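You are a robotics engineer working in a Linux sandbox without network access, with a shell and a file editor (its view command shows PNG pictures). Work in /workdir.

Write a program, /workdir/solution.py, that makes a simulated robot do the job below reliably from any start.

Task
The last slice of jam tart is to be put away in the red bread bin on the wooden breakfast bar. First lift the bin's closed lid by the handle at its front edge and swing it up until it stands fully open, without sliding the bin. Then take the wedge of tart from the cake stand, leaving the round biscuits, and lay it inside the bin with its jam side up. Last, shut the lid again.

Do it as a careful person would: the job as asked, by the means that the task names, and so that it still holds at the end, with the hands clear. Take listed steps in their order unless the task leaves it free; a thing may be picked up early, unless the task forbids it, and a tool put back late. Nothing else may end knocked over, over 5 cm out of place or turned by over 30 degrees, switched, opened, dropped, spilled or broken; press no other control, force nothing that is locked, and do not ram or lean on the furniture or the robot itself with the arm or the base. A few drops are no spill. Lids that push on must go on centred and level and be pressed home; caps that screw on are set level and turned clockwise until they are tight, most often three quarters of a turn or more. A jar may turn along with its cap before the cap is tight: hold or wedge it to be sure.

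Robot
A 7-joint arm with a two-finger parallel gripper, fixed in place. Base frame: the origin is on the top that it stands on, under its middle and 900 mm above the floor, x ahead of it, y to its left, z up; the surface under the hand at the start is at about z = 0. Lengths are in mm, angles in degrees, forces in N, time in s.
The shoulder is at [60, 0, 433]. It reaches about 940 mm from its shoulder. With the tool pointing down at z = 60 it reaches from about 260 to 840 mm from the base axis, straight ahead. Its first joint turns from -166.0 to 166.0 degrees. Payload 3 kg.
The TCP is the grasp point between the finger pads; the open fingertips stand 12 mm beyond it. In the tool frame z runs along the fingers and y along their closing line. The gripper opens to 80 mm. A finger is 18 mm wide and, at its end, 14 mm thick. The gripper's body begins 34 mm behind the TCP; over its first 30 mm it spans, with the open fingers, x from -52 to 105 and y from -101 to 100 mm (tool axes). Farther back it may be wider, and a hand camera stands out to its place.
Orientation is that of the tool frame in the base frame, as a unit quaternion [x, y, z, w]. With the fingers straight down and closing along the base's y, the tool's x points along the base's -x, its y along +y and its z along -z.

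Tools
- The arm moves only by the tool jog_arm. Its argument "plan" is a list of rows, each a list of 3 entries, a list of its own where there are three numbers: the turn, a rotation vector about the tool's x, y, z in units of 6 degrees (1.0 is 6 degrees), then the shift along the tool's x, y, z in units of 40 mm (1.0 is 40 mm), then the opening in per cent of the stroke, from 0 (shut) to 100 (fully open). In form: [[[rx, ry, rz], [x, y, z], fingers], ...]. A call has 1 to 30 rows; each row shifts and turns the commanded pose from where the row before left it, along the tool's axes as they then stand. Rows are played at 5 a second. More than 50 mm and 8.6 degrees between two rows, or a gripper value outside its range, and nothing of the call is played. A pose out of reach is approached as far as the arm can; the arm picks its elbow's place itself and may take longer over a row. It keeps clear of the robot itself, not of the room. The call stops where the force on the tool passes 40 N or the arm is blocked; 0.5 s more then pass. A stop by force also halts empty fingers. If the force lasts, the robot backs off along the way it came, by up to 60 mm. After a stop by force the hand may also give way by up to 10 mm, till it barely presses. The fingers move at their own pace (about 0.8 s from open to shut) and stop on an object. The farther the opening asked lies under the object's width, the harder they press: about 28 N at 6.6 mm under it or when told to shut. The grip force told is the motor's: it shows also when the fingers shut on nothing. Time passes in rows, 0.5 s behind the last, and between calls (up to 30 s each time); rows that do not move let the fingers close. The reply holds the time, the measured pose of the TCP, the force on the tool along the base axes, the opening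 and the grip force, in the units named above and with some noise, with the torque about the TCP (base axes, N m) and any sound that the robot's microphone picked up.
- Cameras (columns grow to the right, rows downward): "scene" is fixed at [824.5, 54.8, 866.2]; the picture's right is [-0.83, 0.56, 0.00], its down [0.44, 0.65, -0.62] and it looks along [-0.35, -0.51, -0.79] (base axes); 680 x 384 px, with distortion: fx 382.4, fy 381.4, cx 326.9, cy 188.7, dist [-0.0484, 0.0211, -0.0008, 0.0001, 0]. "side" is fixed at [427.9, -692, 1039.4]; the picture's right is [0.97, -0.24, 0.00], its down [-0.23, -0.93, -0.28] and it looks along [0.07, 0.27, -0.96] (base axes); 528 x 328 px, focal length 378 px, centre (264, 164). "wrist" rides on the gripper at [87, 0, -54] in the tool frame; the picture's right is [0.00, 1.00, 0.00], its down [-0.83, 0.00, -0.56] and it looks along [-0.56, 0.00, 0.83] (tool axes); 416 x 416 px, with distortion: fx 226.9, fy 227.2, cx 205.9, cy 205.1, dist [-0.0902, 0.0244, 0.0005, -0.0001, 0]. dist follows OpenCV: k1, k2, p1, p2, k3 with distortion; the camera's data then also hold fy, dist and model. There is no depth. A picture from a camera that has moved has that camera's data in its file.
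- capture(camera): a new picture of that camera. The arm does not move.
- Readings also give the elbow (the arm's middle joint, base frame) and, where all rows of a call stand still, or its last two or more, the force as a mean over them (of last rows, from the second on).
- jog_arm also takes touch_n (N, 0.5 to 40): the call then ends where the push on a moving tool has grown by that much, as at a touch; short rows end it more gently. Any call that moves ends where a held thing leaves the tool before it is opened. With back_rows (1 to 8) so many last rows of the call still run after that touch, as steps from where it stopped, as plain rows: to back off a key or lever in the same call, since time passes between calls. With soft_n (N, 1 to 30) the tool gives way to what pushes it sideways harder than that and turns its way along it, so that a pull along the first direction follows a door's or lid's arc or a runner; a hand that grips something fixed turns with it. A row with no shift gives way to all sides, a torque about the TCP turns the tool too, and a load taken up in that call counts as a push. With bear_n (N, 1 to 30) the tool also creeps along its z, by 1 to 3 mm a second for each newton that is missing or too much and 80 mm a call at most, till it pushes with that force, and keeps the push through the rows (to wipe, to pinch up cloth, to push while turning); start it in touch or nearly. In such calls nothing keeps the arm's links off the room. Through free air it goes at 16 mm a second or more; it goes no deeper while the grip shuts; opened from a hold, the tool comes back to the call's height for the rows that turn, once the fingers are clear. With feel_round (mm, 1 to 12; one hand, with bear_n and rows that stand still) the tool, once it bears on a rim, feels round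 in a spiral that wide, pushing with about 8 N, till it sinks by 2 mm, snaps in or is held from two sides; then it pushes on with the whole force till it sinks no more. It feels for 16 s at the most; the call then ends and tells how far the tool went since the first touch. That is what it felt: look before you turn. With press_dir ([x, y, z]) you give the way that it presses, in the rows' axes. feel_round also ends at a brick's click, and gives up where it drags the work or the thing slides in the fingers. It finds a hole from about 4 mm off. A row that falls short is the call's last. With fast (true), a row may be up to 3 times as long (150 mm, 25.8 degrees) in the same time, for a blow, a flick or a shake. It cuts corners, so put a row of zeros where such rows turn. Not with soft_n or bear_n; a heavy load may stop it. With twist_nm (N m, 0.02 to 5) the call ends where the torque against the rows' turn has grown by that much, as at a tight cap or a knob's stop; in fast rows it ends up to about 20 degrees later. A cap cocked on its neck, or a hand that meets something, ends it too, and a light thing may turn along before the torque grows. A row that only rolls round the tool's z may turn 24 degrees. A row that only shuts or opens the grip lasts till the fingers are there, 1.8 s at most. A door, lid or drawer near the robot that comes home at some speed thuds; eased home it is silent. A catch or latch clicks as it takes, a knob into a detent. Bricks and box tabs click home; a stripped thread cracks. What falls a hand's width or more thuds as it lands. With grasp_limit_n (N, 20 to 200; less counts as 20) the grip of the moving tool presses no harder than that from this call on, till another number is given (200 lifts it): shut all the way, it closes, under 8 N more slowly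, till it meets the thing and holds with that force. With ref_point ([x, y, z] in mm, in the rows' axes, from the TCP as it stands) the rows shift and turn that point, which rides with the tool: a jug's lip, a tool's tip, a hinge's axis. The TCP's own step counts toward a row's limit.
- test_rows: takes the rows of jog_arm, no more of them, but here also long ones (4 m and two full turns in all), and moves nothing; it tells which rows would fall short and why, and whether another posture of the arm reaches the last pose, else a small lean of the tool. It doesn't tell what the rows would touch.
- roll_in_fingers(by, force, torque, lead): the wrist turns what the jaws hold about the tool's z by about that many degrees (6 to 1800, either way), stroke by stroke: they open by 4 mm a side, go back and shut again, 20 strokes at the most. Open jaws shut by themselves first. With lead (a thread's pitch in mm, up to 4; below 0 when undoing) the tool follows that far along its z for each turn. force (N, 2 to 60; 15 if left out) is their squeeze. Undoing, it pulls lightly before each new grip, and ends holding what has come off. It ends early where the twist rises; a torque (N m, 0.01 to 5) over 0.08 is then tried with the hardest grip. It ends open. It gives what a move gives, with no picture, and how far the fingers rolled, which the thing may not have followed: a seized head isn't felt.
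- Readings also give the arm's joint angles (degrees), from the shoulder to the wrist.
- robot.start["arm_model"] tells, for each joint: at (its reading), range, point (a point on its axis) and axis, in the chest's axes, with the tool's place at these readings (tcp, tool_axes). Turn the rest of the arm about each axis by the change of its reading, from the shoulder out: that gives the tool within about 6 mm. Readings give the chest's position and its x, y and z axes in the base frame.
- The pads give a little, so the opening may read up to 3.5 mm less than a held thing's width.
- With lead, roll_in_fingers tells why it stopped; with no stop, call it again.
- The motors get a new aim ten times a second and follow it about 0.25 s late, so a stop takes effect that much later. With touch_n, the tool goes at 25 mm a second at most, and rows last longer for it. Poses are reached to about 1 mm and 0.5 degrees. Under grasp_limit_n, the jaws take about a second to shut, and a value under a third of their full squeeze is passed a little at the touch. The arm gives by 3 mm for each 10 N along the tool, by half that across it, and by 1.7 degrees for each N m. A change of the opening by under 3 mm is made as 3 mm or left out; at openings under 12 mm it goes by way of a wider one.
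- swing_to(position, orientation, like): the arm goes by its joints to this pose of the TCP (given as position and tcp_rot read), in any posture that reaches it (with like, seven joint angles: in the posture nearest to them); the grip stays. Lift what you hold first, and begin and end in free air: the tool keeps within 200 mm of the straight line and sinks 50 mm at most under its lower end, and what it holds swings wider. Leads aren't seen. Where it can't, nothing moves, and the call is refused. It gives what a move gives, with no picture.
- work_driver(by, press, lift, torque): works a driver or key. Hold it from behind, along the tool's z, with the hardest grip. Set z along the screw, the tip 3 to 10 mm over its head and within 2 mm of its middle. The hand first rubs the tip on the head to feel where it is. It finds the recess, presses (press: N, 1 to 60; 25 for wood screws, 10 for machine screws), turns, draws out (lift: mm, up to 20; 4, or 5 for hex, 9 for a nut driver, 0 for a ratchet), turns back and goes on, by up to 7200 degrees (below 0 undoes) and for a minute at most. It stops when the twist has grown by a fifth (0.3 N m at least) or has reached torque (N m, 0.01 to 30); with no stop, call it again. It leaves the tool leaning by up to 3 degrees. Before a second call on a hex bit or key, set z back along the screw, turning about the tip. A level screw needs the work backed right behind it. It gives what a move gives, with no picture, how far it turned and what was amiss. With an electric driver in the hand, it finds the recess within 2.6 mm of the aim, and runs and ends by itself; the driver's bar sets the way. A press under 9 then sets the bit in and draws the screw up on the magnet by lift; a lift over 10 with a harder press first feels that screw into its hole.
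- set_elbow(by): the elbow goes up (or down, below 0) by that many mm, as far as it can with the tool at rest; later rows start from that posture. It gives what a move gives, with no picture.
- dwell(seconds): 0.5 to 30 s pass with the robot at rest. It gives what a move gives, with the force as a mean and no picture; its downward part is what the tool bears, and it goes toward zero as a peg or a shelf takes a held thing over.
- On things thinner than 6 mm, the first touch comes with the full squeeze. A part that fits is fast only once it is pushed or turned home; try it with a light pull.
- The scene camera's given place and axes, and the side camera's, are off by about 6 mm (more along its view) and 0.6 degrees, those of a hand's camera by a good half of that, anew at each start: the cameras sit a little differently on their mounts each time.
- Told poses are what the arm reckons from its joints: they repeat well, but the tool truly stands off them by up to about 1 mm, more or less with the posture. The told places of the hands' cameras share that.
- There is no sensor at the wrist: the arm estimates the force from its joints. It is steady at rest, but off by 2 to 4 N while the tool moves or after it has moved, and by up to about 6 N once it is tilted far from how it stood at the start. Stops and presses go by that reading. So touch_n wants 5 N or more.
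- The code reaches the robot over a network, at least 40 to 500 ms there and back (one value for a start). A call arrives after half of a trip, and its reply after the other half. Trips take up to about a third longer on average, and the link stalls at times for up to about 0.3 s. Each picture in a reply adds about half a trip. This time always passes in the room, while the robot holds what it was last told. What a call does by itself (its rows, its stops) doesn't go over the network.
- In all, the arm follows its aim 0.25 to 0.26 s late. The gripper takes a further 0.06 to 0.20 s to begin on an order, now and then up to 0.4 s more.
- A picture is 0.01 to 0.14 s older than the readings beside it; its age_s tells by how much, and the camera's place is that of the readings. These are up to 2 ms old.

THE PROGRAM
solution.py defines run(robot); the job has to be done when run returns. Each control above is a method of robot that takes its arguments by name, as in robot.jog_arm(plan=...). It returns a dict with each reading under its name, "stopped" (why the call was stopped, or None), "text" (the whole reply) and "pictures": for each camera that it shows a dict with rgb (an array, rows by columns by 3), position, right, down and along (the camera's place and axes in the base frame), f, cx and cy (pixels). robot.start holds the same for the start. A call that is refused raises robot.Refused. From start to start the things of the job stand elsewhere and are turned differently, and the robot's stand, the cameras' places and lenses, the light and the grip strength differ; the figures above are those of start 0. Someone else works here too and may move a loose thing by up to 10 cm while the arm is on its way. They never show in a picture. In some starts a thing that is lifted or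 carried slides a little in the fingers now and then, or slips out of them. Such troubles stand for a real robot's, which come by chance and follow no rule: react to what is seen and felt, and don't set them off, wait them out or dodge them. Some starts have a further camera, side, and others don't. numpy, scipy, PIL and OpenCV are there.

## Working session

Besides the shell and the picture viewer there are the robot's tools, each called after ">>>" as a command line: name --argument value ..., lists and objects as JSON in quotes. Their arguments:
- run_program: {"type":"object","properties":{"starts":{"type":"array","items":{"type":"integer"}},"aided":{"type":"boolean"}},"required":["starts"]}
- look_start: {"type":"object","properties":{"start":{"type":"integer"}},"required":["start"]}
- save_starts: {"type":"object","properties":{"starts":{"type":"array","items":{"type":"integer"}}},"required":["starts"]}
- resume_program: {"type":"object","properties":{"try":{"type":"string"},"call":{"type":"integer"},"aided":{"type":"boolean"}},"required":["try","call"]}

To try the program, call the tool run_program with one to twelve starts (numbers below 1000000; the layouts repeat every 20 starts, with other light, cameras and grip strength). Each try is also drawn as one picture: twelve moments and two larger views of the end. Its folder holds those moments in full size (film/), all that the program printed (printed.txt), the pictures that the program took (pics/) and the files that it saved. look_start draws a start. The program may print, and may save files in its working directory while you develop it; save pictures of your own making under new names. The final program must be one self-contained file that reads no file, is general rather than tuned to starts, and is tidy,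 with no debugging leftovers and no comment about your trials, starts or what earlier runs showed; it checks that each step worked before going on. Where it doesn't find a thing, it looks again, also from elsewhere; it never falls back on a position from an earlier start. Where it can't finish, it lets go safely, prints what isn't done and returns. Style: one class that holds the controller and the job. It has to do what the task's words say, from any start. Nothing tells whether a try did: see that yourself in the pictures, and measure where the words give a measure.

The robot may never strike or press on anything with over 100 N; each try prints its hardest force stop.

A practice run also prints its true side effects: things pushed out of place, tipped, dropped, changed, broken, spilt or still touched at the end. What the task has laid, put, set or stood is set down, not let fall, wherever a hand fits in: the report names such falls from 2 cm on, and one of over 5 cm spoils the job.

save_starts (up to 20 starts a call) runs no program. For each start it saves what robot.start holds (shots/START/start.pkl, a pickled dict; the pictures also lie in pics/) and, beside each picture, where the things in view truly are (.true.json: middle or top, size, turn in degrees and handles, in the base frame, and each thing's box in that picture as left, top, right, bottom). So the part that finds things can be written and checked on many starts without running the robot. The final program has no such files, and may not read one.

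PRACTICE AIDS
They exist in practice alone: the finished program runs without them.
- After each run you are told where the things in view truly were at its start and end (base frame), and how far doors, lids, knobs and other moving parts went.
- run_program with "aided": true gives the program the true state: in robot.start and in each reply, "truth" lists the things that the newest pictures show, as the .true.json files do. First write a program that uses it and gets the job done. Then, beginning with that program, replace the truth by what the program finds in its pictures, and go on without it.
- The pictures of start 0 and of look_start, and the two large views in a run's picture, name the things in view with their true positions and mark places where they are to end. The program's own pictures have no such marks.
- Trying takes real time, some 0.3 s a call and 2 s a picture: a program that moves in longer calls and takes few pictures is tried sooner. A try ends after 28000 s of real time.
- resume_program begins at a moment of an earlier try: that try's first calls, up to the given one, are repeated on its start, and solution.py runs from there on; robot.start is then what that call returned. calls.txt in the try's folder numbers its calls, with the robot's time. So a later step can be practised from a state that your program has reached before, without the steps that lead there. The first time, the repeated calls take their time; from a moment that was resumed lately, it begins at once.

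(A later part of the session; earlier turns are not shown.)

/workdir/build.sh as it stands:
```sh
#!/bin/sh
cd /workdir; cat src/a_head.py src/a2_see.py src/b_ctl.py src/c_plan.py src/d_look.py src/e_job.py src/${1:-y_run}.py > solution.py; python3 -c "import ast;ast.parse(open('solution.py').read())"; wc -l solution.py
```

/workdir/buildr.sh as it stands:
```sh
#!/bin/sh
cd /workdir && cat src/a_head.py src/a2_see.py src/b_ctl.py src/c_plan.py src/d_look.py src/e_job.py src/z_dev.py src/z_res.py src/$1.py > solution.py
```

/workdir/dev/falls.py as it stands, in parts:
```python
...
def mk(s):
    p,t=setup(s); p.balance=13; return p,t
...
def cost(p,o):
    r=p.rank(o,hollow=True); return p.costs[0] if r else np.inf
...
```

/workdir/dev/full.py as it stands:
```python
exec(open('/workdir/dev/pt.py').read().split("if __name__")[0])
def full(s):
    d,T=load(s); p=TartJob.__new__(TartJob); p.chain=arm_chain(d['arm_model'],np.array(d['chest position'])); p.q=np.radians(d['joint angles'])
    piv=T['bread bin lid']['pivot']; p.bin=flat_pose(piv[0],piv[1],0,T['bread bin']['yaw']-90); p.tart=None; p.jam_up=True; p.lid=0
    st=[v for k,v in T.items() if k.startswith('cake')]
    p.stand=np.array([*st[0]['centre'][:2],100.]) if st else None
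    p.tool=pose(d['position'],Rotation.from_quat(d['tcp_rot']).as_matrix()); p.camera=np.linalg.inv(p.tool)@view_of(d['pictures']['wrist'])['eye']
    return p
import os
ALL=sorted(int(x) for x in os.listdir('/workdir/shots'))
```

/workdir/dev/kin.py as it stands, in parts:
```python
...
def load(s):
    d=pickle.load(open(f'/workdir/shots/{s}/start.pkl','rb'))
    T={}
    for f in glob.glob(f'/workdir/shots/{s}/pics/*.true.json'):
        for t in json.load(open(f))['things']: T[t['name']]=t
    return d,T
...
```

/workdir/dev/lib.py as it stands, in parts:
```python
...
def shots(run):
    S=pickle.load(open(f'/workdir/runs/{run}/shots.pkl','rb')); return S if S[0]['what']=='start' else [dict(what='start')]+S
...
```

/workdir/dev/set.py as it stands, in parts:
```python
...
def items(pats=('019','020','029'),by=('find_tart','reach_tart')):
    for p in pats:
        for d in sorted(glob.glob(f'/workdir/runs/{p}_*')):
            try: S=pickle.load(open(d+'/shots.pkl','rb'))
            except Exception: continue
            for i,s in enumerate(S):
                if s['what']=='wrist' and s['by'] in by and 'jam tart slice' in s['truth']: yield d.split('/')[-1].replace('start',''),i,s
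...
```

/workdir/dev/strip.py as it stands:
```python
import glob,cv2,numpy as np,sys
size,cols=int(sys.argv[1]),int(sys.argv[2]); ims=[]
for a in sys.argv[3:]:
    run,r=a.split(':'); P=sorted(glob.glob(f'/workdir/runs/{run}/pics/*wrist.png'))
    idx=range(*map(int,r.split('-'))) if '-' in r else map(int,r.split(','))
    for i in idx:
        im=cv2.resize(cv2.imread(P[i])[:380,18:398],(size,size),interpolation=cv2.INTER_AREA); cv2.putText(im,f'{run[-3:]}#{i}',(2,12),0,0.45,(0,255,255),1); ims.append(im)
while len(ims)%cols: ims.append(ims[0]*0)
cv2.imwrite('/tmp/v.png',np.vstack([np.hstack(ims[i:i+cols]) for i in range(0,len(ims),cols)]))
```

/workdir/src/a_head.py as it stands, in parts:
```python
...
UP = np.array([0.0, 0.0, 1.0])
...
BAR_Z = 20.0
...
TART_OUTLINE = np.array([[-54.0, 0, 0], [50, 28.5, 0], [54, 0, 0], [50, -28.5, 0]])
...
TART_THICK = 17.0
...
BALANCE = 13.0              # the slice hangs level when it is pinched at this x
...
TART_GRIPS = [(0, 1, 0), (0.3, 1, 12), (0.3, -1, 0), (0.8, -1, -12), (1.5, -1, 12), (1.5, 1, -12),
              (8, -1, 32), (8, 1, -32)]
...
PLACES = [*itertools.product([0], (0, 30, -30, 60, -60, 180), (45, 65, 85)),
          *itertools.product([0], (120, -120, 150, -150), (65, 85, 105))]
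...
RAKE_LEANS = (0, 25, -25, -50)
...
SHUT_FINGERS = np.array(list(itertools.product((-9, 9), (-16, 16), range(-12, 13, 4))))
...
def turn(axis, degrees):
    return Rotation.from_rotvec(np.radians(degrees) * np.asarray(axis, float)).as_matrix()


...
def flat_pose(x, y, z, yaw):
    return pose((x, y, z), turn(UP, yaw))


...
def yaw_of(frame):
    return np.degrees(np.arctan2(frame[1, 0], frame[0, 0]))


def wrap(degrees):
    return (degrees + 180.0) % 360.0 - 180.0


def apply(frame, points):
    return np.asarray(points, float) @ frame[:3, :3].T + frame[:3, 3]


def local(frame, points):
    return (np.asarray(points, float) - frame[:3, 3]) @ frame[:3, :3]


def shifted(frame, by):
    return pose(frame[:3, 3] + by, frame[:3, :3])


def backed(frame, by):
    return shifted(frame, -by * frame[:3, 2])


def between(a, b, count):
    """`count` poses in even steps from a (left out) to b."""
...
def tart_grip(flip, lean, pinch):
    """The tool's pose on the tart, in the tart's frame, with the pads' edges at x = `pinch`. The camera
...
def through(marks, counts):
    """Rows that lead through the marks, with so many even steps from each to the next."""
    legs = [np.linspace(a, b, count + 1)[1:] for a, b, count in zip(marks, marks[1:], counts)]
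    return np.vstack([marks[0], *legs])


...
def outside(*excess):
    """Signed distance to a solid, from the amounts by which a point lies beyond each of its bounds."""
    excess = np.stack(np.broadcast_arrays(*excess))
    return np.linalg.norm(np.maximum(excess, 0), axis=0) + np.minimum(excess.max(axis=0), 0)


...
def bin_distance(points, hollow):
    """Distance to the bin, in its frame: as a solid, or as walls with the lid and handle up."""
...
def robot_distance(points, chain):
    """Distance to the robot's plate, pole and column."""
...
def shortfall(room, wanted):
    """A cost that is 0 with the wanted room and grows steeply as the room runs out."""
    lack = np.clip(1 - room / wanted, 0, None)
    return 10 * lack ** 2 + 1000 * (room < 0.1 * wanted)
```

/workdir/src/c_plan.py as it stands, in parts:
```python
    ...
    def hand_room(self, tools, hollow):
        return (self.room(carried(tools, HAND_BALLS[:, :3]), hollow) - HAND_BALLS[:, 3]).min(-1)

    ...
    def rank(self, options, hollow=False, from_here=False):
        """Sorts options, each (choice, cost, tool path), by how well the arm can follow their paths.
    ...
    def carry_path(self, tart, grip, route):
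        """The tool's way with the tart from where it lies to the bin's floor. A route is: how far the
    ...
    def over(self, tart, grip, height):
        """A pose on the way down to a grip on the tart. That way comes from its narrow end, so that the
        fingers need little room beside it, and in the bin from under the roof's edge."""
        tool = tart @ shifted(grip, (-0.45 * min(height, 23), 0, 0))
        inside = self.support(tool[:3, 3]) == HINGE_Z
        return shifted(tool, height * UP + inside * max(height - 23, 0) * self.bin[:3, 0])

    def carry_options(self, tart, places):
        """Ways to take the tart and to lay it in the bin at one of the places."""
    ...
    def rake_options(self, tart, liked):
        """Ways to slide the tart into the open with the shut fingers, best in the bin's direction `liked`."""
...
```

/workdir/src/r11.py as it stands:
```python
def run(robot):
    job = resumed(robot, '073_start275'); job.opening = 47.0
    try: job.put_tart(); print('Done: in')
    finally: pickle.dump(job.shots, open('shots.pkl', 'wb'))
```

```bash
cd /workdir && cut -c1-200 runs/075_start275/log.txt; python3 dev/strip.py 260 5 075_start275:0-10
```

```text
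127 #0 tart False
133 #1 tart True sh 0.94 up d [ 239.7 -283.1   52.4  -64.9] err [-2.   1.2 -0.5 -0.4]
140 grip 1.0 12 [ 78.  85. 285. 120.   1.]
140 #2 tart True sh 0.93 up d [ 2.1 -0.5  0.  -0.1] err [ 0.2  0.7 -0.5 -0.5]
142 #3 tart True sh 0.95 up d [-0.4  0.1  0.   0.1] err [-0.2  0.8 -0.5 -0.4]
143 #4 tart True sh 0.97 up d [-0.2 -0.2  0.  -0.1] err [-0.4  0.5 -0.5 -0.5]
145    stop: stopped in row 8: the force on the tool changed by F [-1.2  0.4  1.2]
147    stop: stopped in row 3: the force on the tool changed by F [ 0.5 -0.6  0.8]
150 reach False
158 #5 tart True sh 0.92 up d [  0.7 -10.8   0.   -0.9] err [-1.9  1.6 -0.5 -0.4]
163 grip 1.0 12 [ 79.  85. 285. 120.   1.]
163 #6 tart True sh 0.96 up d [ 2.2 -1.2  0.   0.3] err [ 0.3  0.4 -0.5 -0.1]
165 #7 tart True sh 0.96 up d [-0.1  0.1  0.   0.1] err [ 0.2  0.5 -0.5  0. ]
166 #8 tart True sh 0.91 up d [-0.6  0.2  0.  -0. ] err [-0.4  0.7 -0.5  0. ]
169 #9 held 0 0.0 m 0.8 46.8/0.0 tilt 0 slid [-0.4  0.7 -0.5  0. ]
169 reach True
176 pinch True W 40.3 asked 39.7 hand [ 2.4  0.5 15.5] [40.1] 40.3/1.7 40.0/1.3 40.0/0.8 40.0/1.7 40.0/1.1 40.0/1.4
178 #10 held 0 0.0 m 0.8 40.0/1.3 tilt 0 slid [-0.9  0.7 -0.5  0. ]
184 #11 held 0 0.0 m 0.68 40.0/1.8 tilt 0 slid [-0.7  0.5  0.1  0.2]
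188 #12 held 0 0.0 m 0.92 40.0/0.7 tilt 0 slid [-0.3  0.6  0.2 -0.4]
197 LOST at [404.1 639.2  59. ]
202 LOST at [404.  639.2  59. ]
207 #13 tart True sh 0.99 up d [-83.  -18.6   0.   -0.4] err [-0.3 -0.2 -0.5  0.1]
213 measured True [169.1  20.1  30. ] head -180 up [0. 0.] true tilt 0 err [-0.4 -0.1 -0.5  0.3]
217 grip 1.0 12 [ -0.  85. 245.  56.   0.]
217 #16 tart True sh 0.98 up d [ 0.   0.1  0.  -0.1] err [-0.4  0.1 -0.5  0.2]
218 #17 tart True sh 0.96 up d [-0.7  0.1  0.   0. ] err [-1.1  0.2 -0.5  0.2]
220 #18 tart True sh 0.95 up d [ 0.1 -0.2  0.  -0.1] err [-1.  -0.  -0.5  0.1]
223 #19 held 0 0.0 m 0.88 46.8/0.0 tilt 0 slid [-1.  -0.  -0.5  0.1]
223 reach True
230 pinch True W 39.5 asked 38.7 hand [ 0.7  1.  14.8] [39.1] 39.5/2.7 39.3/1.2 39.3/1.0 39.0/1.2 39.0/1.2 39.0/1.3
231 #20 held 0 0.0 m 0.83 39.0/1.9 tilt 0 slid [-0.5  0.6  0.   0.1]
233 #21 held 0 0.0 m 0.82 39.0/0.9 tilt 0 slid [-0.3  0.6  0.3  0.1]
235 #22 held 0 0.0 m 0.8 39.0/1.3 tilt 0 slid [-0.7  1.1 -0.2 -0.4]
238 #23 held 0 0.0 m 0.89 39.0/0.9 tilt 0 slid [-0.8  1.4 -0.2 -0.4]
247 #24 tart True sh 0.98 up d [ 1.1 -0.3  0.  -0.1] err [-1.1 -0.3 -0.5 -0.5]
```

View /tmp/v.png

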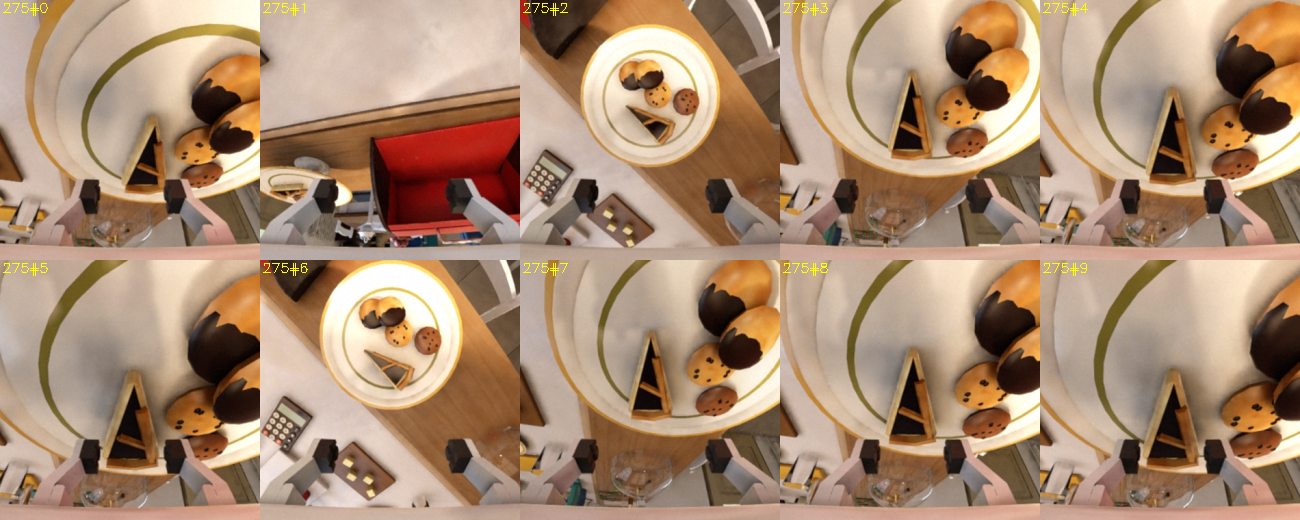

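```bash
cd /workdir && ./build.sh z_dev
```

```text
1676 solution.py
```

>>> run_program --starts '[271]' --aided true

```text
start 271: the program ran to its end; ended at 266 s after 199 calls; force stops 0; side effects: tart slice was dropped, not set down; jam tart slice was let fall 4 cm into its place; picture: runs/076_start271/film.png
truly, at the start (base frame, mm): bread bin lid middle [347.0, -133.0, 136.0], turned to -0.0 degrees (shut 0.0, open 78.0); jam tart slice middle [291.0, -569.0, 109.0], turned -74.0 degrees; bread bin middle [414.0, -134.0, 113.0], turned -91.0 degrees
truly, at the end (base frame, mm): bread bin lid middle [538.0, -136.0, 160.0], turned to 78.0 degrees (shut 0.0, open 78.0); jam tart slice middle [259.0, -431.0, 29.0], turned 7.0 degrees; bread bin middle [413.0, -134.0, 113.0], turned -91.0 degrees; dipped biscuit middle [339.0, -487.0, 106.0], turned -106.0 degrees; dipped biscuit middle [365.0, -505.0, 117.0], turned -104.0 degrees; chocolate chip biscuit middle [355.0, -545.0, 106.0], turned -106.0 degrees; cake stand middle [335.0, -548.0, 63.0], turned -86.0 degrees; cocoa biscuit middle [392.0, -594.0, 106.0], turned -106.0 degrees; calculator key 7 middle [-44.0, -520.0, 16.0], slid to -0.0 (shut 0.0, open 3.0); calculator key 8 middle [-39.0, -544.0, 16.0], slid to -0.0 (shut 0.0, open 3.0); calculator key 9 middle [-34.0, -567.0, 16.0], slid to -0.0 (shut 0.0, open 3.0); calculator divide key middle [-29.0, -591.0, 16.0], slid to -0.0 (shut 0.0, open 3.0); calculator key 4 middle [-68.0, -525.0, 16.0], slid to -0.0 (shut 0.0, open 3.0); calculator middle [-51.0, -558.0, 7.0], turned -78.0 degrees; calculator key 5 middle [-63.0, -549.0, 16.0], slid to -0.0 (shut 0.0, open 3.0); calculator key 1 middle [-92.0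, -530.0, 16.0], slid to -0.0 (shut 0.0, open 3.0)
truly, parts that move: bread bin lid turns from 0 (shut) to 78 (open) degrees: -0 at the start, -0 to 78 on the way, 78 at the end; calculator key 7 slides from 0 (shut) to 3 (open) mm: -0 at the start, -0 to -0 on the way, -0 at the end; calculator key 8 slides from 0 (shut) to 3 (open) mm: -0 at the start, -0 to -0 on the way, -0 at the end; calculator key 4 slides from 0 (shut) to 3 (open) mm: -0 at the start, -0 to -0 on the way, -0 at the end; calculator key 5 slides from 0 (shut) to 3 (open) mm: -0 at the start, -0 to -0 on the way, -0 at the end; calculator key 9 slides from 0 (shut) to 3 (open) mm: -0 at the start, -0 to -0 on the way, -0 at the end; calculator divide key slides from 0 (shut) to 3 (open) mm: -0 at the start, -0 to -0 on the way, -0 at the end; calculator times key slides from 0 (shut) to 3 (open) mm: -0 at the start, -0 to -0 on the way, -0 at the end
Not done: lay the tart in the bin, shut the lid (the tart could not be laid in with its jam side up).
```

```bash
cd /workdir && grep -v " lid \| bin " runs/076_start271/log.txt | cut -c1-200; sed -i "s/073_start275'); job.opening = 47.0/076_start271'); job.opening = 50.0; job.tart = upright(job.tool @ np.linalg.inv(tart_grip(1, 12, 13)), BAR_Z)/" src/r11.py; ./buildr.sh r11
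```

```text
9 hold (-1, 49, 56, 24, 25)
33    stop: stopped in row 19: the force on the tool changed b F [-0.2  1.4 -2.9]
35    stop: stopped in row 7: the force on the tool changed by F [-2.2 -0.3 -1.7]
44 #7 tart True sh 0.92 up d  err [-1.4 -0.2 -0.5 -0.5]
52 grip 1.0 12 [106. 105. 285. 120.   1.]
52 #8 tart True sh 0.95 up d [ 2.1  0.   0.  -0.1] err [ 0.8 -0.2 -0.5 -0.6]
54 #9 tart True sh 0.95 up d [-0.7  0.1  0.   0. ] err [ 0.1 -0.1 -0.5 -0.5]
56 #10 tart True sh 0.92 up d [-0.4  0.2  0.   0.1] err [-0.3  0.1 -0.5 -0.4]
59 #11 held 0 0.0 m 0.73 47.0/0.1 tilt 0 slid [-0.3  0.1 -0.5 -0.4]
59 reach True
66 pinch True W 40.2 asked 40.2 hand [ 2.  -0.3 14.3] [40.1] 40.8/1.8 40.5/0.3 40.5/1.1 40.5/1.2 40.5/0.7 40.5/1.4
68 #12 held -8 9.2 m 0.45 40.5/0.5 tilt 0 slid [-1.9 -0.7  9.3 -0.4]
70    stop: stopped in row 4: the held thing left the tool; th F [-0.8  0.1 -0.2]
74 LOST at [ 275.3 -539.5  141.7]
79 LOST at [ 275.4 -539.5  141.7]
86 #13 tart True sh 0.92 up d [22.1  2.4  0.  -8.3] err [-2.4 -1.3 -0.5 -0.4]
94 grip 1.0 12 [105. 105. 285. 120.   1.]
94 #14 tart True sh 0.93 up d [ 2.1  0.6  0.  -0.2] err [-0.2 -0.7 -0.5 -0.5]
95 #15 tart True sh 0.94 up d [-0.6  0.1  0.  -0. ] err [-0.8 -0.6 -0.5 -0.6]
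97 #16 tart True sh 0.93 up d [-0.3  0.1  0.   0.2] err [-1.1 -0.5 -0.5 -0.4]
100 #17 held 0 0.0 m 0.74 47.0/0.1 tilt 0 slid [-1.1 -0.5 -0.5 -0.4]
100 reach True
107 pinch True W 40.0 asked 40.2 hand [ 2.5  0.3 14.4] [40.1] 40.8/2.0 40.5/1.0 40.5/1.2 40.5/0.8 40.5/0.8 40.5/1.0
109 #18 held 0 0.0 m 0.71 40.5/0.5 tilt 0 slid [-0.4 -1.1  0.6 -0.4]
113    stop: stopped in row 17: the held thing left the tool; t F [-0.6 -0.9 -0.6]
118 LOST at [ 214.6 -422.7  135.3]
122 LOST at [ 214.6 -422.7  135.3]
131 #19 tart True sh 0.92 up d [43.5 20.9  0.  39.8] err [ 0.6 -0.6 -0.5 -0.5]
142 measured True [194.4 297.6  20. ] head -175 up [0. 0.] true tilt 0 err [-0.1 -0.4 -0.5 -0.4]
142 NO OPTION move_tart
142 NO OPTION rake_tart
147 #22 tart True sh 0.9 up d [ 0.3 -0.2  0.  -0.2] err [ 0.2 -0.6 -0.5 -0.5]
152 measured True [194.6 297.3  20. ] head -175 up [0. 0.] true tilt 0 err [-0.4 -0.1 -0.5 -0.4]
152 NO OPTION move_tart
152 NO OPTION rake_tart
157 #25 tart True sh 0.91 up d [ 0.4 -0.3  0.  -0.1] err [ 0.  -0.4 -0.5 -0.5]
163 measured True [194.7 297.4  20. ] head -175 up [0. 0.] true tilt 0 err [-0.5 -0.1 -0.5 -0.4]
163 NO OPTION rake_tart
168 #28 tart True sh 0.91 up d [ 0.4 -0.1  0.  -0. ] err [-0.1 -0.3 -0.5 -0.4]
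173 measured True [194.6 297.3  20. ] head -175 up [0. 0.] true tilt 0 err [-0.3 -0.  -0.5 -0.4]
173 NO OPTION move_tart
173 NO OPTION rake_tart
178 #31 tart True sh 0.9 up d [ 0.2 -0.5  0.  -0.1] err [-0.1 -0.5 -0.5 -0.5]
183 measured True [194.7 297.5  20. ] head -175 up [0. 0.] true tilt 0 err [-0.5 -0.2 -0.5 -0.4]
183 NO OPTION move_tart
183 NO OPTION rake_tart
188 #34 tart True sh 0.91 up d [ 0.7 -0.1  0.  -0. ] err [ 0.2 -0.3 -0.5 -0.4]
194 measured True [194.6 297.2  20. ] head -175 up [0. 0.] true tilt 0 err [-0.4  0.  -0.5 -0.3]
194 NO OPTION rake_tart
198 #37 tart True sh 0.9 up d [ 0.5 -0.5  0.  -0.1] err [ 0.1 -0.5 -0.5 -0.4]
204 measured True [194.9 297.6  20. ] head -175 up [0. 0.] true tilt 0 err [-0.7 -0.3 -0.5 -0.4]
204 NO OPTION move_tart
204 NO OPTION rake_tart
208 #40 tart True sh 0.91 up d [1.  0.1 0.  0. ] err [ 0.3 -0.2 -0.5 -0.4]
214 measured True [195.  297.3  20. ] head -175 up [0. 0.] true tilt 0 err [-0.7 -0.1 -0.5 -0.4]
214 NO OPTION move_tart
214 NO OPTION rake_tart
218 #43 tart True sh 0.9 up d [ 0.4 -0.2  0.  -0. ] err [-0.3 -0.3 -0.5 -0.4]
224 measured True [194.7 297.3  20. ] head -175 up [0. 0.] true tilt 0 err [-0.4 -0.1 -0.5 -0.4]
224 NO OPTION rake_tart
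228 #46 tart True sh 0.91 up d [ 0.5 -0.3  0.   0. ] err [ 0.  -0.3 -0.5 -0.4]
234 measured True [194.6 297.4  20. ] head -175 up [0. 0.] true tilt 0 err [-0.3 -0.2 -0.5 -0.3]
234 NO OPTION move_tart
234 NO OPTION rake_tart
239 #49 tart True sh 0.91 up d [ 0.6 -0.1  0.  -0. ] err [ 0.3 -0.3 -0.5 -0.4]
245 measured True [194.5 297.3  20. ] head -175 up [0. 0.] true tilt 0 err [-0.3 -0.1 -0.5 -0.3]
245 NO OPTION move_tart
245 NO OPTION rake_tart
250 #52 tart True sh 0.91 up d [ 0.4 -0.2  0.  -0.1] err [ 0.1 -0.3 -0.5 -0.4]
255 measured True [194.6 297.3  20. ] head -175 up [0. 0.] true tilt 0 err [-0.3 -0.  -0.5 -0.3]
255 NO OPTION rake_tart
260 #55 tart True sh 0.91 up d [ 0.4 -0.3  0.  -0.1] err [ 0.1 -0.3 -0.5 -0.5]
266 measured True [194.9 297.4  20. ] head -175 up [0. 0.] true tilt 0 err [-0.6 -0.1 -0.5 -0.4]
266 mount [ 0.  -1.6  4.2] [-0.1 -0.1  0.1]
```

>>> resume_program --try "072_start271" --call 68 --aided true

```text
start 271: the program ran to its end; ended at 197 s after 61 calls; force stops 0; side effects: none; picture: runs/077_start271/film.png
truly, at the start (base frame, mm): bread bin lid middle [347.0, -133.0, 136.0], turned to -0.0 degrees (shut 0.0, open 78.0); jam tart slice middle [291.0, -569.0, 109.0], turned -74.0 degrees; bread bin middle [414.0, -134.0, 113.0], turned -91.0 degrees
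truly, at the end (base frame, mm): bread bin lid middle [538.0, -136.0, 160.0], turned to 78.0 degrees (shut 0.0, open 78.0); jam tart slice middle [370.0, -132.0, 39.0], turned -179.0 degrees; bread bin top [422.0, -134.0, 30.0], turned -91.0 degrees; bread bin middle [413.0, -134.0, 113.0], turned -91.0 degrees; dipped biscuit middle [338.0, -487.0, 106.0], turned -106.0 degrees; dipped biscuit middle [364.0, -505.0, 117.0], turned -105.0 degrees
truly, parts that move: bread bin lid turns from 0 (shut) to 78 (open) degrees: -0 at the start, -0 to 78 on the way, 78 at the end; calculator key 7 slides from 0 (shut) to 3 (open) mm: -0 at the start, -0 to -0 on the way, -0 at the end; calculator key 8 slides from 0 (shut) to 3 (open) mm: -0 at the start, -0 to -0 on the way, -0 at the end; calculator key 4 slides from 0 (shut) to 3 (open) mm: -0 at the start, -0 to -0 on the way, -0 at the end; calculator key 5 slides from 0 (shut) to 3 (open) mm: -0 at the start, -0 to -0 on the way, -0 at the end; calculator key 9 slides from 0 (shut) to 3 (open) mm: -0 at the start, -0 to -0 on the way, -0 at the end; calculator divide key slides from 0 (shut) to 3 (open) mm: -0 at the start, -0 to -0 on the way, -0 at the end; calculator key 1 slides from 0 (shut) to 3 (open) mm: -0 at the start, -0 to -0 on the way, -0 at the end
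Done: in
```

```bash
cd /workdir && cut -c1-200 runs/077_start271/log.txt
```

```text
110 #0 tart True sh 0.9 up d [-63.8 -70.3 -10.  -15.3] err [ -3.3  -1.7 -10.5  -0.3]
123 measured True [262.  143.9  20. ] head -165 up [0. 0.] true tilt 0 err [-1.1  0.3 -0.5  0.2]
134 grip 1.0 -12 [165.  85. 290.  56.   0.]
134 #3 tart True sh 0.95 up d [-0.5  0.1  0.  -0.2] err [-1.6  0.3 -0.5  0. ]
136 #4 tart True sh 0.92 up d [ 0.   0.1  0.  -0.1] err [-1.5  0.4 -0.5 -0.1]
138 #5 tart True sh 0.86 up d [ 0.2 -0.   0.  -0.1] err [-1.3  0.4 -0.5 -0.1]
141 #6 held 0 0.0 m 0.67 47.0/0.0 tilt 0 slid [-1.3  0.4 -0.5 -0.1]
141 reach True
151    stop: stopped in row 1: the held thing left the tool; th F [-0.5  1.   0.8]
156 pinch True W 40.0 asked 39.1 hand [ 4.8 -0.1 14.6] [40.1] 40.5/0.9 40.2/0.6 40.2/0.6 40.2/0.9 40.2/0.6 40.2/0.1 [43.9] 44.3/0.1 [39.1] 34.3/9.9 39.4/1.4 39.4/1.6 39.4/1.3 39.4/1.1 39.4/0.7
158 #7 held 0 0.0 m 0.74 39.4/1.0 tilt 0 slid [-0.5  0.4  0.  -0.1]
165 #8 held -4 4.7 m 0.66 39.4/1.2 tilt 0 slid [-0.2 -0.2 -0.1  0.1]
172 #9 held 8 5.2 m 0.54 39.4/0.7 tilt 0 slid [-0.7 -0.2 -0.4  0.4]
175 #10 held 8 5.3 m 0.4 39.4/0.8 tilt 0 slid [-0.2  0.2  0.7  0.1]
196 #11 tart True sh 0.94 up d [ 0.7 -0.2  0.  -0.1] err [ 0.5  0.  -0.5 -0. ]
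```

```bash
cd /workdir && ./build.sh; python3 dev/strip.py 380 3 076_start271:18-21; grep -n "" runs/076_start271/calls.txt | sed -n '80,98p' | cut -d: -f2 | tr '\n' '|'; python3 - <<'EOF'
import json,glob
for f in glob.glob('/workdir/shots/11/*.true.json')+glob.glob('/workdir/shots/0/*.true.json')+glob.glob('/workdir/shots/0/pics/*.true.json'):
    d=json.load(open(f)); d=d if isinstance(d,list) else d.get('things',d)
    for t in d:
        if t['name'].startswith('cake'): print(t); break
EOF
```

```text
1580 solution.py
80 108.9 s capture|81 112.8 s jog_arm|82 114.0 s dwell|83 115.1 s dwell|84 116.3 s dwell|85 117.5 s dwell|86 118.6 s dwell|87 119.8 s dwell|88 120.9 s dwell|89 122.1 s dwell|90 123.2 s jog_arm|91 124.4 s jog_arm|92 125.7 s jog_arm|93 127.7 s swing_to|94 129.4 s swing_to|95 131.1 s swing_to|96 131.2 s capture|97 134.7 s swing_to|98 136.2 s swing_to|
```

View /tmp/v.png

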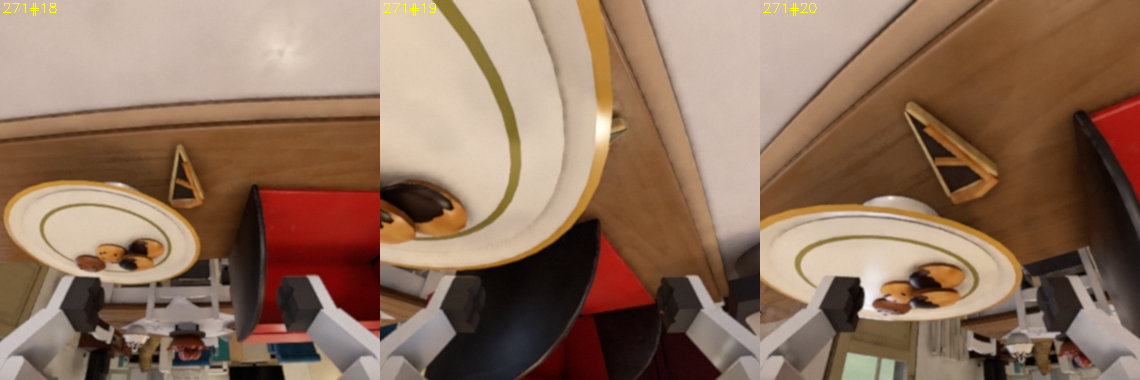

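```bash
cd /workdir && cp -r src bak/src_077 && cat > dev/rim.py <<'EOF'
exec(open('/workdir/dev/falls.py').read().split("if __name__")[0])
def mkfalls(name):
    rng=np.random.default_rng(2); C=[]
    for s in range(20):
        p,t=mk(s); p.tart=t
        (g,route),_=p.rank(p.carry_options(t,PLACES),hollow=True)[0]
        way=p.carry_path(t,np.eye(4),route); n=0
        while n<30:
            i=rng.integers(2,7); w=between(way[i],way[i+1],10)[rng.integers(10)]
            if np.linalg.norm(apply(w,(13,0,0))[:2]-p.stand[:2])<145: continue
            pos=w[:3,3]+np.append(rng.normal(0,28,2),0); yaw=yaw_of(w)+(rng.normal(0,40) if rng.random()<.8 else rng.uniform(0,360))
            z=0 if local(p.bin,pos)[0]>270 else BAR_Z
            f=flat_pose(*pos[:2],z,yaw); c=apply(f,through([*TART_OUTLINE,TART_OUTLINE[0]],(12,3,3,12)))
            if robot_distance(c,p.chain).min()<2 or bin_distance(local(p.bin,c+8*UP),False).min()<1 or np.linalg.norm(c[:,:2]-p.stand[:2],axis=1).min()<60: continue
            C.append((s,f)); n+=1
    pickle.dump(C,open(name,'wb'))
def grasp(p,t): return cost(p,[(0,c,[p.over(t,g,85),t@g,shifted(t@g,30*UP)]) for c,f,l in TART_GRIPS for g in [tart_grip(f,l,13)]])
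ENDS=[(-1,50,-25),(-1,50,-10),(-1,25,-30),(1,25,-30),(1,0,-30),(1,-50,30),(1,-50,44),(1,-25,44),(-1,-25,44),(-1,0,44),(1,-50,-25),(-1,50,44),(-1,0,-30),(1,0,44)]
def pull(p,t,f,l,x):
    g=t@tart_grip(f,l,x); o=[]
    for b in range(-75,76,25):
        way=p.bin[:3,:3]@turn(UP,b)[:,0]
        if way@t[:3,0]*np.sign(x)<0.2: continue
        last=shifted(g,70*way); o.append((b,0,[backed(shifted(g,25*UP),70),shifted(g,25*UP),g,last,shifted(last,25*UP)]))
    return cost(p,o)
def one(c):
    s,t=c; p,_=mk(s); p.tart=t
    g=grasp(p,t)
    if g<999: return [g]+[np.inf]*(1+len(ENDS))
    return [g,cost(p,p.rake_options(t,0))]+[pull(p,t,*e) for e in ENDS]
if __name__=='__main__':
    if not os.path.exists('/workdir/dev/rim.pkl'): mkfalls('/workdir/dev/rim.pkl')
    C=pickle.load(open('/workdir/dev/rim.pkl','rb'))
    with mp.Pool() as pool: R=np.array(pool.map(one,C,chunksize=8))
    pickle.dump(R,open('/workdir/dev/rim_R.pkl','wb')); ok=np.isfinite(R)
    print(len(C),'no grasp',(~ok[:,0]).sum(),'no rake either',(~ok[:,:2].any(1)).sum(),'nothing',(~ok.any(1)).sum())
    left=~ok[:,:2].any(1)
    for e,col in zip(ENDS,ok[:,2:].T): print(e,col.sum(),(col&left).sum())
    while True:
        k=(ok[left,2:]).sum(0).argmax()
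        if not ok[left,2+k].any(): break
        left&=~ok[:,2+k]; print('take',ENDS[k],left.sum())
EOF
export OMP_NUM_THREADS=1 OPENBLAS_NUM_THREADS=1; time python3 dev/rim.py
```

```text
600 no grasp 205 no rake either 68 nothing 54
(-1, 50, -25) 7 2
(-1, 50, -10) 14 6
(-1, 25, -30) 28 3
(1, 25, -30) 30 7
(1, 0, -30) 39 7
(1, -50, 30) 2 1
(1, -50, 44) 2 1
(1, -25, 44) 5 0
(-1, -25, 44) 5 1
(-1, 0, 44) 3 0
(1, -50, -25) 0 0
(-1, 50, 44) 4 0
(-1, 0, -30) 3 0
(1, 0, 44) 0 0
take (1, 25, -30) 61
take (1, 0, -30) 57
take (-1, 50, -10) 55
take (1, -50, 30) 54
real	4m32.681s
user	7m44.518s
sys	0m10.163s
```

```bash
cd /workdir && cat > dev/rim2.py <<'EOF'
exec(open('/workdir/dev/falls.py').read().split("if __name__")[0])
C=pickle.load(open('/workdir/dev/rim.pkl','rb')); R=pickle.load(open(f'/workdir/dev/rim_R.pkl','rb')); T=[]
for s in range(20):
    p,t0=mk(s); im=np.full((250,290,3),255,np.uint8); side=np.sign(local(p.bin,p.stand)[1]); k=0.62
    def px(P): x,y,_=local(p.bin,P); return int((y*side-120)*k),int((x-20)*k)
    cv2.rectangle(im,px(apply(p.bin,(0,179*side,0))),px(apply(p.bin,(175,190*side,0))),(0,0,0),-1); cv2.circle(im,px(p.stand),int(150*k),(150,150,150),1)
    cv2.polylines(im,[np.array([px(c) for c in apply(t0,TART_OUTLINE)])],True,(0,140,200))
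    for (s2,t),r in zip(C,R):
        if s2!=s: continue
        ok=np.isfinite(r); col=(150,220,150) if ok[0] else (0,200,255) if ok[1] else (255,0,0) if ok.any() else (0,0,255)
        a,b=apply(t,[(13,0,0),(-14,0,0)]); cv2.circle(im,px(a),2,col,-1); cv2.line(im,px(a),px(b),col,1)
    cv2.putText(im,f'{s} {local(p.bin,(0,0,0))[:2]*(1,side)}',(3,244),0,0.4,(0,0,0)); im[-1]=0; im[:,-1]=0; T.append(im)
cv2.imwrite('/tmp/v.png',np.vstack([np.hstack(T[i:i+5]) for i in range(0,20,5)]))
EOF
python3 dev/rim2.py
```

```text
(no output)
```

View /tmp/v.png

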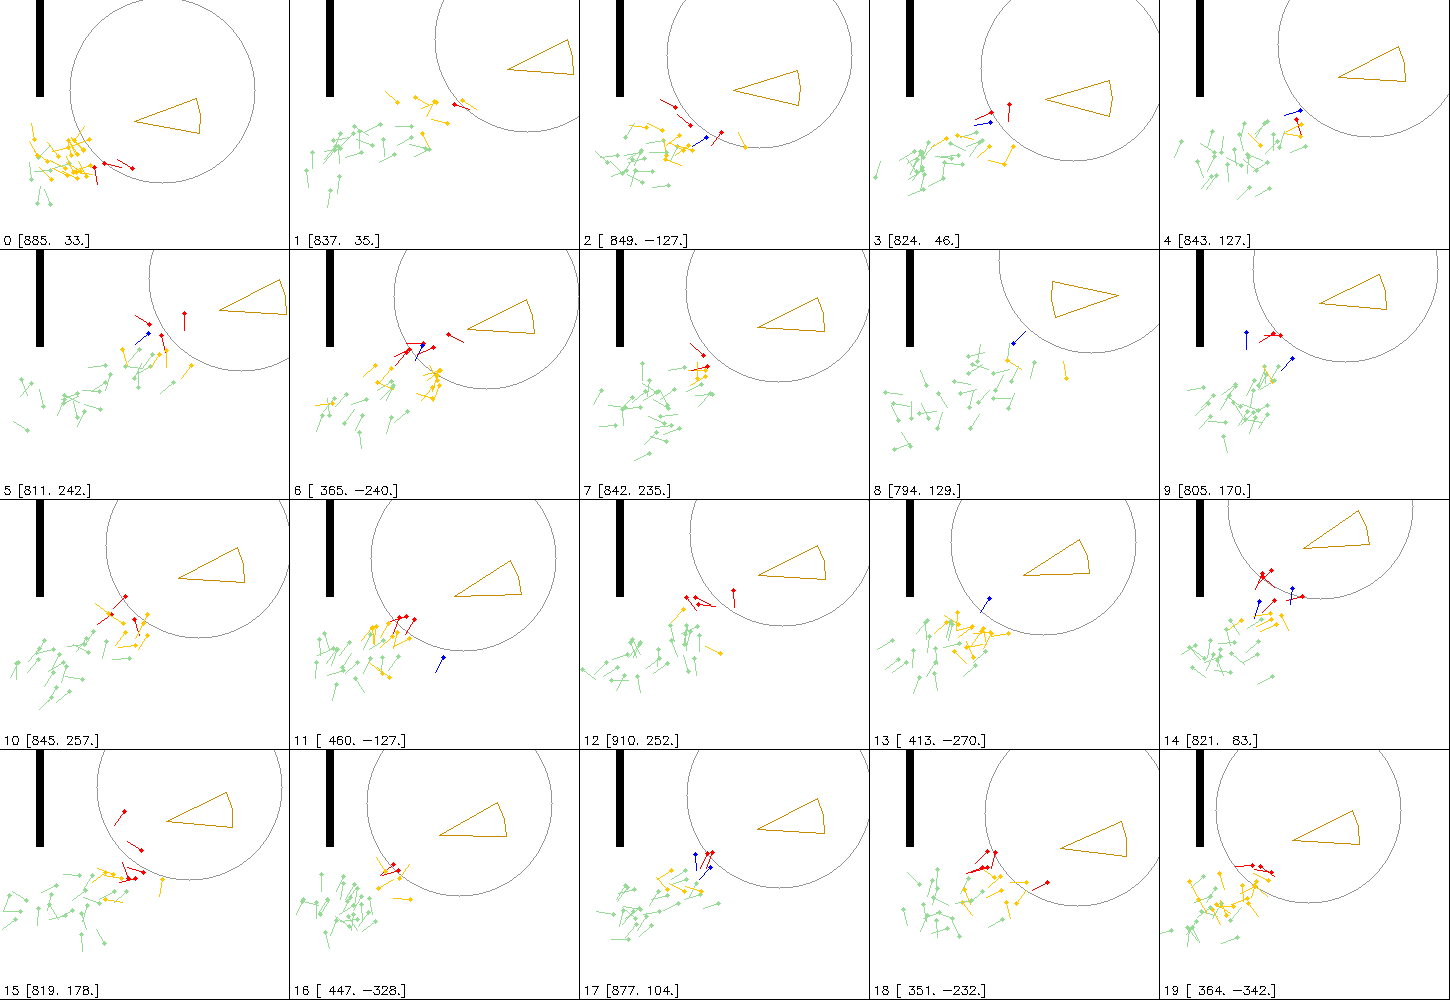

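```bash
cd /workdir && python3 - <<'EOF'
import sys; sys.path.insert(0,'dev')
from kin import load
for s in (0,3,11):
    d,T=load(s)
    for k,v in T.items():
        if k.startswith('cake') or 'biscuit' in k: print(s,k,v['centre'],v.get('size'))
EOF
cat > dev/rim3.py <<'EOF'
exec(open('/workdir/dev/rim.py').read().split("if __name__==")[0])
C=pickle.load(open('/workdir/dev/rim.pkl','rb')); R=pickle.load(open(f'/workdir/dev/rim_R.pkl','rb'))
bad=[c for c,r in zip(C,R) if np.isinf(r[:2]).all()]
solid_stand=stand_distance
def thin(points, stand, top):
    r=np.linalg.norm(points[..., :2] - stand[:2], axis=-1); z=points[...,2]
    return outside(r-np.interp(z,(84,92,110,top+1),(100,150,150,120)), z-top)
def rake(self,tart,bear,yaws,leans,offs,flat):
    middle = apply(tart, (BALANCE, 0, 0))
    rim = apply(tart, through([*TART_OUTLINE, TART_OUTLINE[0]], (12, 3, 3, 12)))
    hands = [flat_pose(0, 0, 2, yaw) @ tart_grip(1, lean, 0) for yaw in yaws for lean in leans]
    options = []
    for bearing, length in itertools.product(bear, (75,)):
        start = flat_pose(*middle, yaw_of(self.bin) + bearing)
        way, (ahead, aside, _) = start[:3, 0], local(start, rim).T
        if np.linalg.norm((middle+length*way-self.stand)[:2])<np.linalg.norm((middle-self.stand)[:2])+5: continue
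        scraping = bin_distance(local(self.bin, rim + np.linspace(15, length, 6)[:, None, None] * way), True).min()
        cost = shortfall(scraping, 10.0)
        for hand,off in itertools.product(hands,offs) if cost < 900 else ():
            tips = apply(hand, SHUT_FINGERS)
            back = ahead[np.abs(aside-off) < 24].min() - tips[tips[:, 2] < TART_THICK + 3, 0].max() - 6
            behind = start @ shifted(hand, (back, off-hand[1, 3], 0))
            last = shifted(behind, (length + 6) * way)
            path = np.array([backed(behind,95),backed(behind,35),behind,last,backed(shifted(last,-10*way),35)] if flat else [backed(shifted(behind, 25 * UP), 70), shifted(behind, 25 * UP), behind, last, shifted(last, 25 * UP - 10 * way)])
            walls = bin_distance(local(self.bin, path[:, :3, 3]), True).min() - 20
            options.append((list(path), cost + 5 * (1 + hand[2, 2]) + shortfall(walls, 10.0), path))
    return options
B0,B1=range(-75,76,15),range(-120,121,15); Y0,Y1=range(0,360,30),range(0,360,15)
V={'base':(0,B0,Y0,RAKE_LEANS,[0],0),'bear':(0,B1,Y0,RAKE_LEANS,[0],0),'yaw':(0,B0,Y1,RAKE_LEANS,[0],0),'lean':(0,B0,Y0,(0,25,35,-25,-42,-50,-54),[0],0),'off':(0,B0,Y0,RAKE_LEANS,[0,12,-12],0),'thin':(1,B0,Y0,RAKE_LEANS,[0],0),'thinflat':(1,B0,Y0,RAKE_LEANS,[0],1),'thinflatoff':(1,B0,Y0,RAKE_LEANS,[0,12,-12],1),'all':(1,B1,Y1,(0,25,35,-25,-42,-50,-54),[0,12,-12],1)}
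def one(c):
    global stand_distance
    s,t=c; p,_=mk(s); p.tart=t; out=[]
    for th,*a in V.values():
        stand_distance=thin if th else solid_stand; out.append(cost(p,rake(p,t,*a)))
    return out+[np.linalg.norm((apply(t,(13,0,0))-p.stand)[:2])]
with mp.Pool() as pool: M=np.array(pool.map(one,bad,chunksize=1))
for k,col in zip(V,M.T): print(k,np.isfinite(col).sum(),'of',len(bad),np.sort(M[np.isinf(col),-1]) if k in('base','all','thinflatoff') else '')
EOF
export OMP_NUM_THREADS=1 OPENBLAS_NUM_THREADS=1; time python3 dev/rim3.py
```

```text
base 0 of 68 [ 87. 108. 113. 117. 118. 118. 119. 121. 122. 125. 126. 127. 127. 128. 129. 130. 132. 134. 138. 139. 141. 142. 143. 143. 145. 145. 146. 146. 147. 149. 149. 149. 150. 150. 154. 155. 156. 157. 158.
 158. 158. 158. 158. 159. 159. 159. 160. 161. 164. 165. 166. 166. 167. 167. 168. 168. 169. 170. 174. 175. 176. 176. 178. 179. 182. 184. 187. 190.]
bear 11 of 68 
yaw 2 of 68 
lean 2 of 68 
off 5 of 68 
thin 2 of 68 
thinflat 8 of 68 
thinflatoff 19 of 68 [ 87. 108. 113. 118. 118. 121. 125. 126. 127. 127. 128. 129. 130. 132. 134. 138. 141. 142. 143. 143. 145. 145. 146. 146. 149. 149. 150. 150. 154. 155. 157. 158. 158. 158. 158. 159. 159. 160. 161.
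 165. 166. 167. 168. 168. 174. 175. 176. 179. 190.]
all 42 of 68 [ 87. 108. 113. 118. 127. 127. 128. 129. 130. 134. 142. 143. 143. 145. 146. 149. 149. 150. 155. 158. 158. 159. 159. 160. 165. 190.]
real	3m19.656s
user	6m10.589s
sys	0m16.099s
```

```bash
cd /workdir && cat > dev/rim4.py <<'EOF'
exec(open('/workdir/dev/rim3.py').read().split("def one(c):")[0])
def one(c):
    global stand_distance
    s,t=c; p,_=mk(s); p.tart=t; stand_distance=thin
    o=rake(p,t,B1,Y0,RAKE_LEANS,[0],1); paths=np.array([x[2] for x in o]); hr=p.hand_room(paths,True).min(-1); ok=(hr>1.4)&(np.array([x[1] for x in o])<900)
    c1=cost(p,o); ar=p.arm_room; p.arm_room=lambda q,h: np.full(len(q),99.); c2=cost(p,o)
    m=apply(t,(13,0,0)); d=(m-p.stand)[:2]; side=np.sign(local(p.bin,p.stand)[1])
    return f'{s:2d} r {np.linalg.norm(d):4.0f} crust-out angle {wrap(yaw_of(t)-np.degrees(np.arctan2(d[1],d[0])))*side:5.0f} at {local(p.bin,m)*(1,side,1)} hand-ok {ok.sum():3d} best room {hr.max():4.0f} cost {c1:4.0f} without arm room {c2:4.0f}'
with mp.Pool() as pool: print('\n'.join(l for l in pool.map(one,bad,chunksize=1) if 'cost  inf' in l))
EOF
export OMP_NUM_THREADS=1 OPENBLAS_NUM_THREADS=1; time python3 dev/rim4.py; python3 - <<'EOF'
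import pickle
S=pickle.load(open('/workdir/runs/076_start271/shots.pkl','rb')); print(S[-1]['truth']['cake stand'])
EOF
```

```text
 0 r  134 crust-out angle    80 at [291. 333.   0.] hand-ok   0 best room  -12 cost  inf without arm room  inf
 0 r  149 crust-out angle   -65 at [283. 289.   0.] hand-ok   0 best room   -1 cost  inf without arm room  inf
 2 r  158 crust-out angle   154 at [243. 324.  20.] hand-ok   5 best room    7 cost  inf without arm room    6
 2 r  138 crust-out angle   171 at [233. 348.  20.] hand-ok   2 best room    7 cost  inf without arm room  inf
 2 r  159 crust-out angle   123 at [193. 273.  20.] hand-ok   0 best room  -11 cost  inf without arm room  inf
 2 r  158 crust-out angle    97 at [222. 298.  20.] hand-ok   0 best room   -6 cost  inf without arm room  inf
 3 r  150 crust-out angle   176 at [202. 315.  20.] hand-ok   0 best room   -6 cost  inf without arm room  inf
 3 r  159 crust-out angle   159 at [217. 314.  20.] hand-ok   0 best room   -2 cost  inf without arm room  inf
 3 r  118 crust-out angle  -124 at [189. 345.  20.] hand-ok   0 best room  -12 cost  inf without arm room  inf
 4 r  154 crust-out angle   156 at [197. 346.  20.] hand-ok   2 best room    7 cost  inf without arm room  inf
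 5 r  108 crust-out angle  -121 at [123. 417.  20.] hand-ok   0 best room  -14 cost  inf without arm room  inf
 5 r  166 crust-out angle   118 at [141. 361.  20.] hand-ok   2 best room    7 cost  inf without arm room   10
 6 r  126 crust-out angle   146 at [170. 335.  20.] hand-ok   0 best room   -7 cost  inf without arm room  inf
 6 r  129 crust-out angle  -154 at [174. 334.  20.] hand-ok   0 best room  -10 cost  inf without arm room  inf
 6 r  157 crust-out angle  -166 at [185. 308.  20.] hand-ok   0 best room   -3 cost  inf without arm room  inf
 6 r   87 crust-out angle   -72 at [157. 375.  20.] hand-ok   0 best room  -27 cost  inf without arm room  inf
 6 r  150 crust-out angle   171 at [181. 313.  20.] hand-ok   0 best room   -8 cost  inf without arm room  inf
 6 r  118 crust-out angle   162 at [176. 351.  20.] hand-ok   0 best room   -8 cost  inf without arm room  inf
 7 r  160 crust-out angle    97 at [189. 319.  20.] hand-ok   2 best room    7 cost  inf without arm room  inf
 9 r  155 crust-out angle   170 at [154. 304.  20.] hand-ok   0 best room  -12 cost  inf without arm room  inf
 9 r  149 crust-out angle   136 at [157. 315.  20.] hand-ok   0 best room  -10 cost  inf without arm room  inf
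 9 r  190 crust-out angle  -120 at [153. 259.  20.] hand-ok   0 best room  -10 cost  inf without arm room  inf
 9 r  167 crust-out angle   166 at [195. 334.  20.] hand-ok   8 best room    7 cost  inf without arm room  inf
10 r  179 crust-out angle   178 at [204. 299.  20.] hand-ok   2 best room    7 cost  inf without arm room  inf
10 r  143 crust-out angle  -172 at [176. 323.  20.] hand-ok   0 best room   -7 cost  inf without arm room  inf
11 r  132 crust-out angle   150 at [208. 308.  20.] hand-ok   0 best room   -8 cost  inf without arm room  inf
11 r  141 crust-out angle  -155 at [210. 297.  20.] hand-ok   0 best room   -1 cost  inf without arm room  inf
11 r  127 crust-out angle  -174 at [213. 321.  20.] hand-ok   0 best room   -1 cost  inf without arm room  inf
12 r  187 crust-out angle   -86 at [177. 291.  20.] hand-ok   0 best room    1 cost  inf without arm room  inf
12 r  121 crust-out angle  -137 at [166. 368.  20.] hand-ok   0 best room   -4 cost  inf without arm room  inf
13 r  125 crust-out angle  -168 at [179. 312.  20.] hand-ok   0 best room  -12 cost  inf without arm room  inf
14 r  143 crust-out angle  -162 at [139. 285.  20.] hand-ok   0 best room  -11 cost  inf without arm room  inf
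14 r  146 crust-out angle   -94 at [143. 285.  20.] hand-ok   0 best room  -13 cost  inf without arm room  inf
14 r  130 crust-out angle   172 at [134. 299.  20.] hand-ok   0 best room  -13 cost  inf without arm room  inf
15 r  128 crust-out angle    94 at [182. 348.  20.] hand-ok   1 best room    4 cost  inf without arm room  inf
15 r  113 crust-out angle  -143 at [119. 320.  20.] hand-ok   0 best room  -16 cost  inf without arm room  inf
16 r  145 crust-out angle   179 at [205. 286.  20.] hand-ok   0 best room   -1 cost  inf without arm room  inf
17 r  165 crust-out angle  -123 at [188. 306.  20.] hand-ok   0 best room   -0 cost  inf without arm room  inf
17 r  149 crust-out angle  -154 at [187. 326.  20.] hand-ok   0 best room   -2 cost  inf without arm room  inf
17 r  142 crust-out angle  -151 at [186. 334.  20.] hand-ok   0 best room   -4 cost  inf without arm room  inf
17 r  161 crust-out angle  -178 at [210. 331.  20.] hand-ok   2 best room    7 cost  inf without arm room  inf
18 r  158 crust-out angle  -157 at [184. 309.  20.] hand-ok   0 best room   -9 cost  inf without arm room  inf
18 r  122 crust-out angle   143 at [234. 406.  20.] hand-ok   0 best room   -2 cost  inf without arm room  inf
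18 r  145 crust-out angle  -130 at [185. 323.  20.] hand-ok   0 best room  -11 cost  inf without arm room  inf
19 r  117 crust-out angle   112 at [217. 299.  20.] hand-ok   0 best room   -6 cost  inf without arm room  inf
19 r  119 crust-out angle   -86 at [209. 283.  20.] hand-ok   0 best room   -5 cost  inf without arm room  inf
19 r  127 crust-out angle   139 at [206. 269.  20.] hand-ok   0 best room  -10 cost  inf without arm room  inf
{'name': 'cake stand', 'centre': [335.0, -548.0, 63.0], 'size': [287.0, 287.0, 86.0], 'yaw': -86.0, 'tilt': 0, 'foot_top_z': [20.0, 106.0]}
real	0m37.315s
user	1m11.559s
sys	0m1.086s
```

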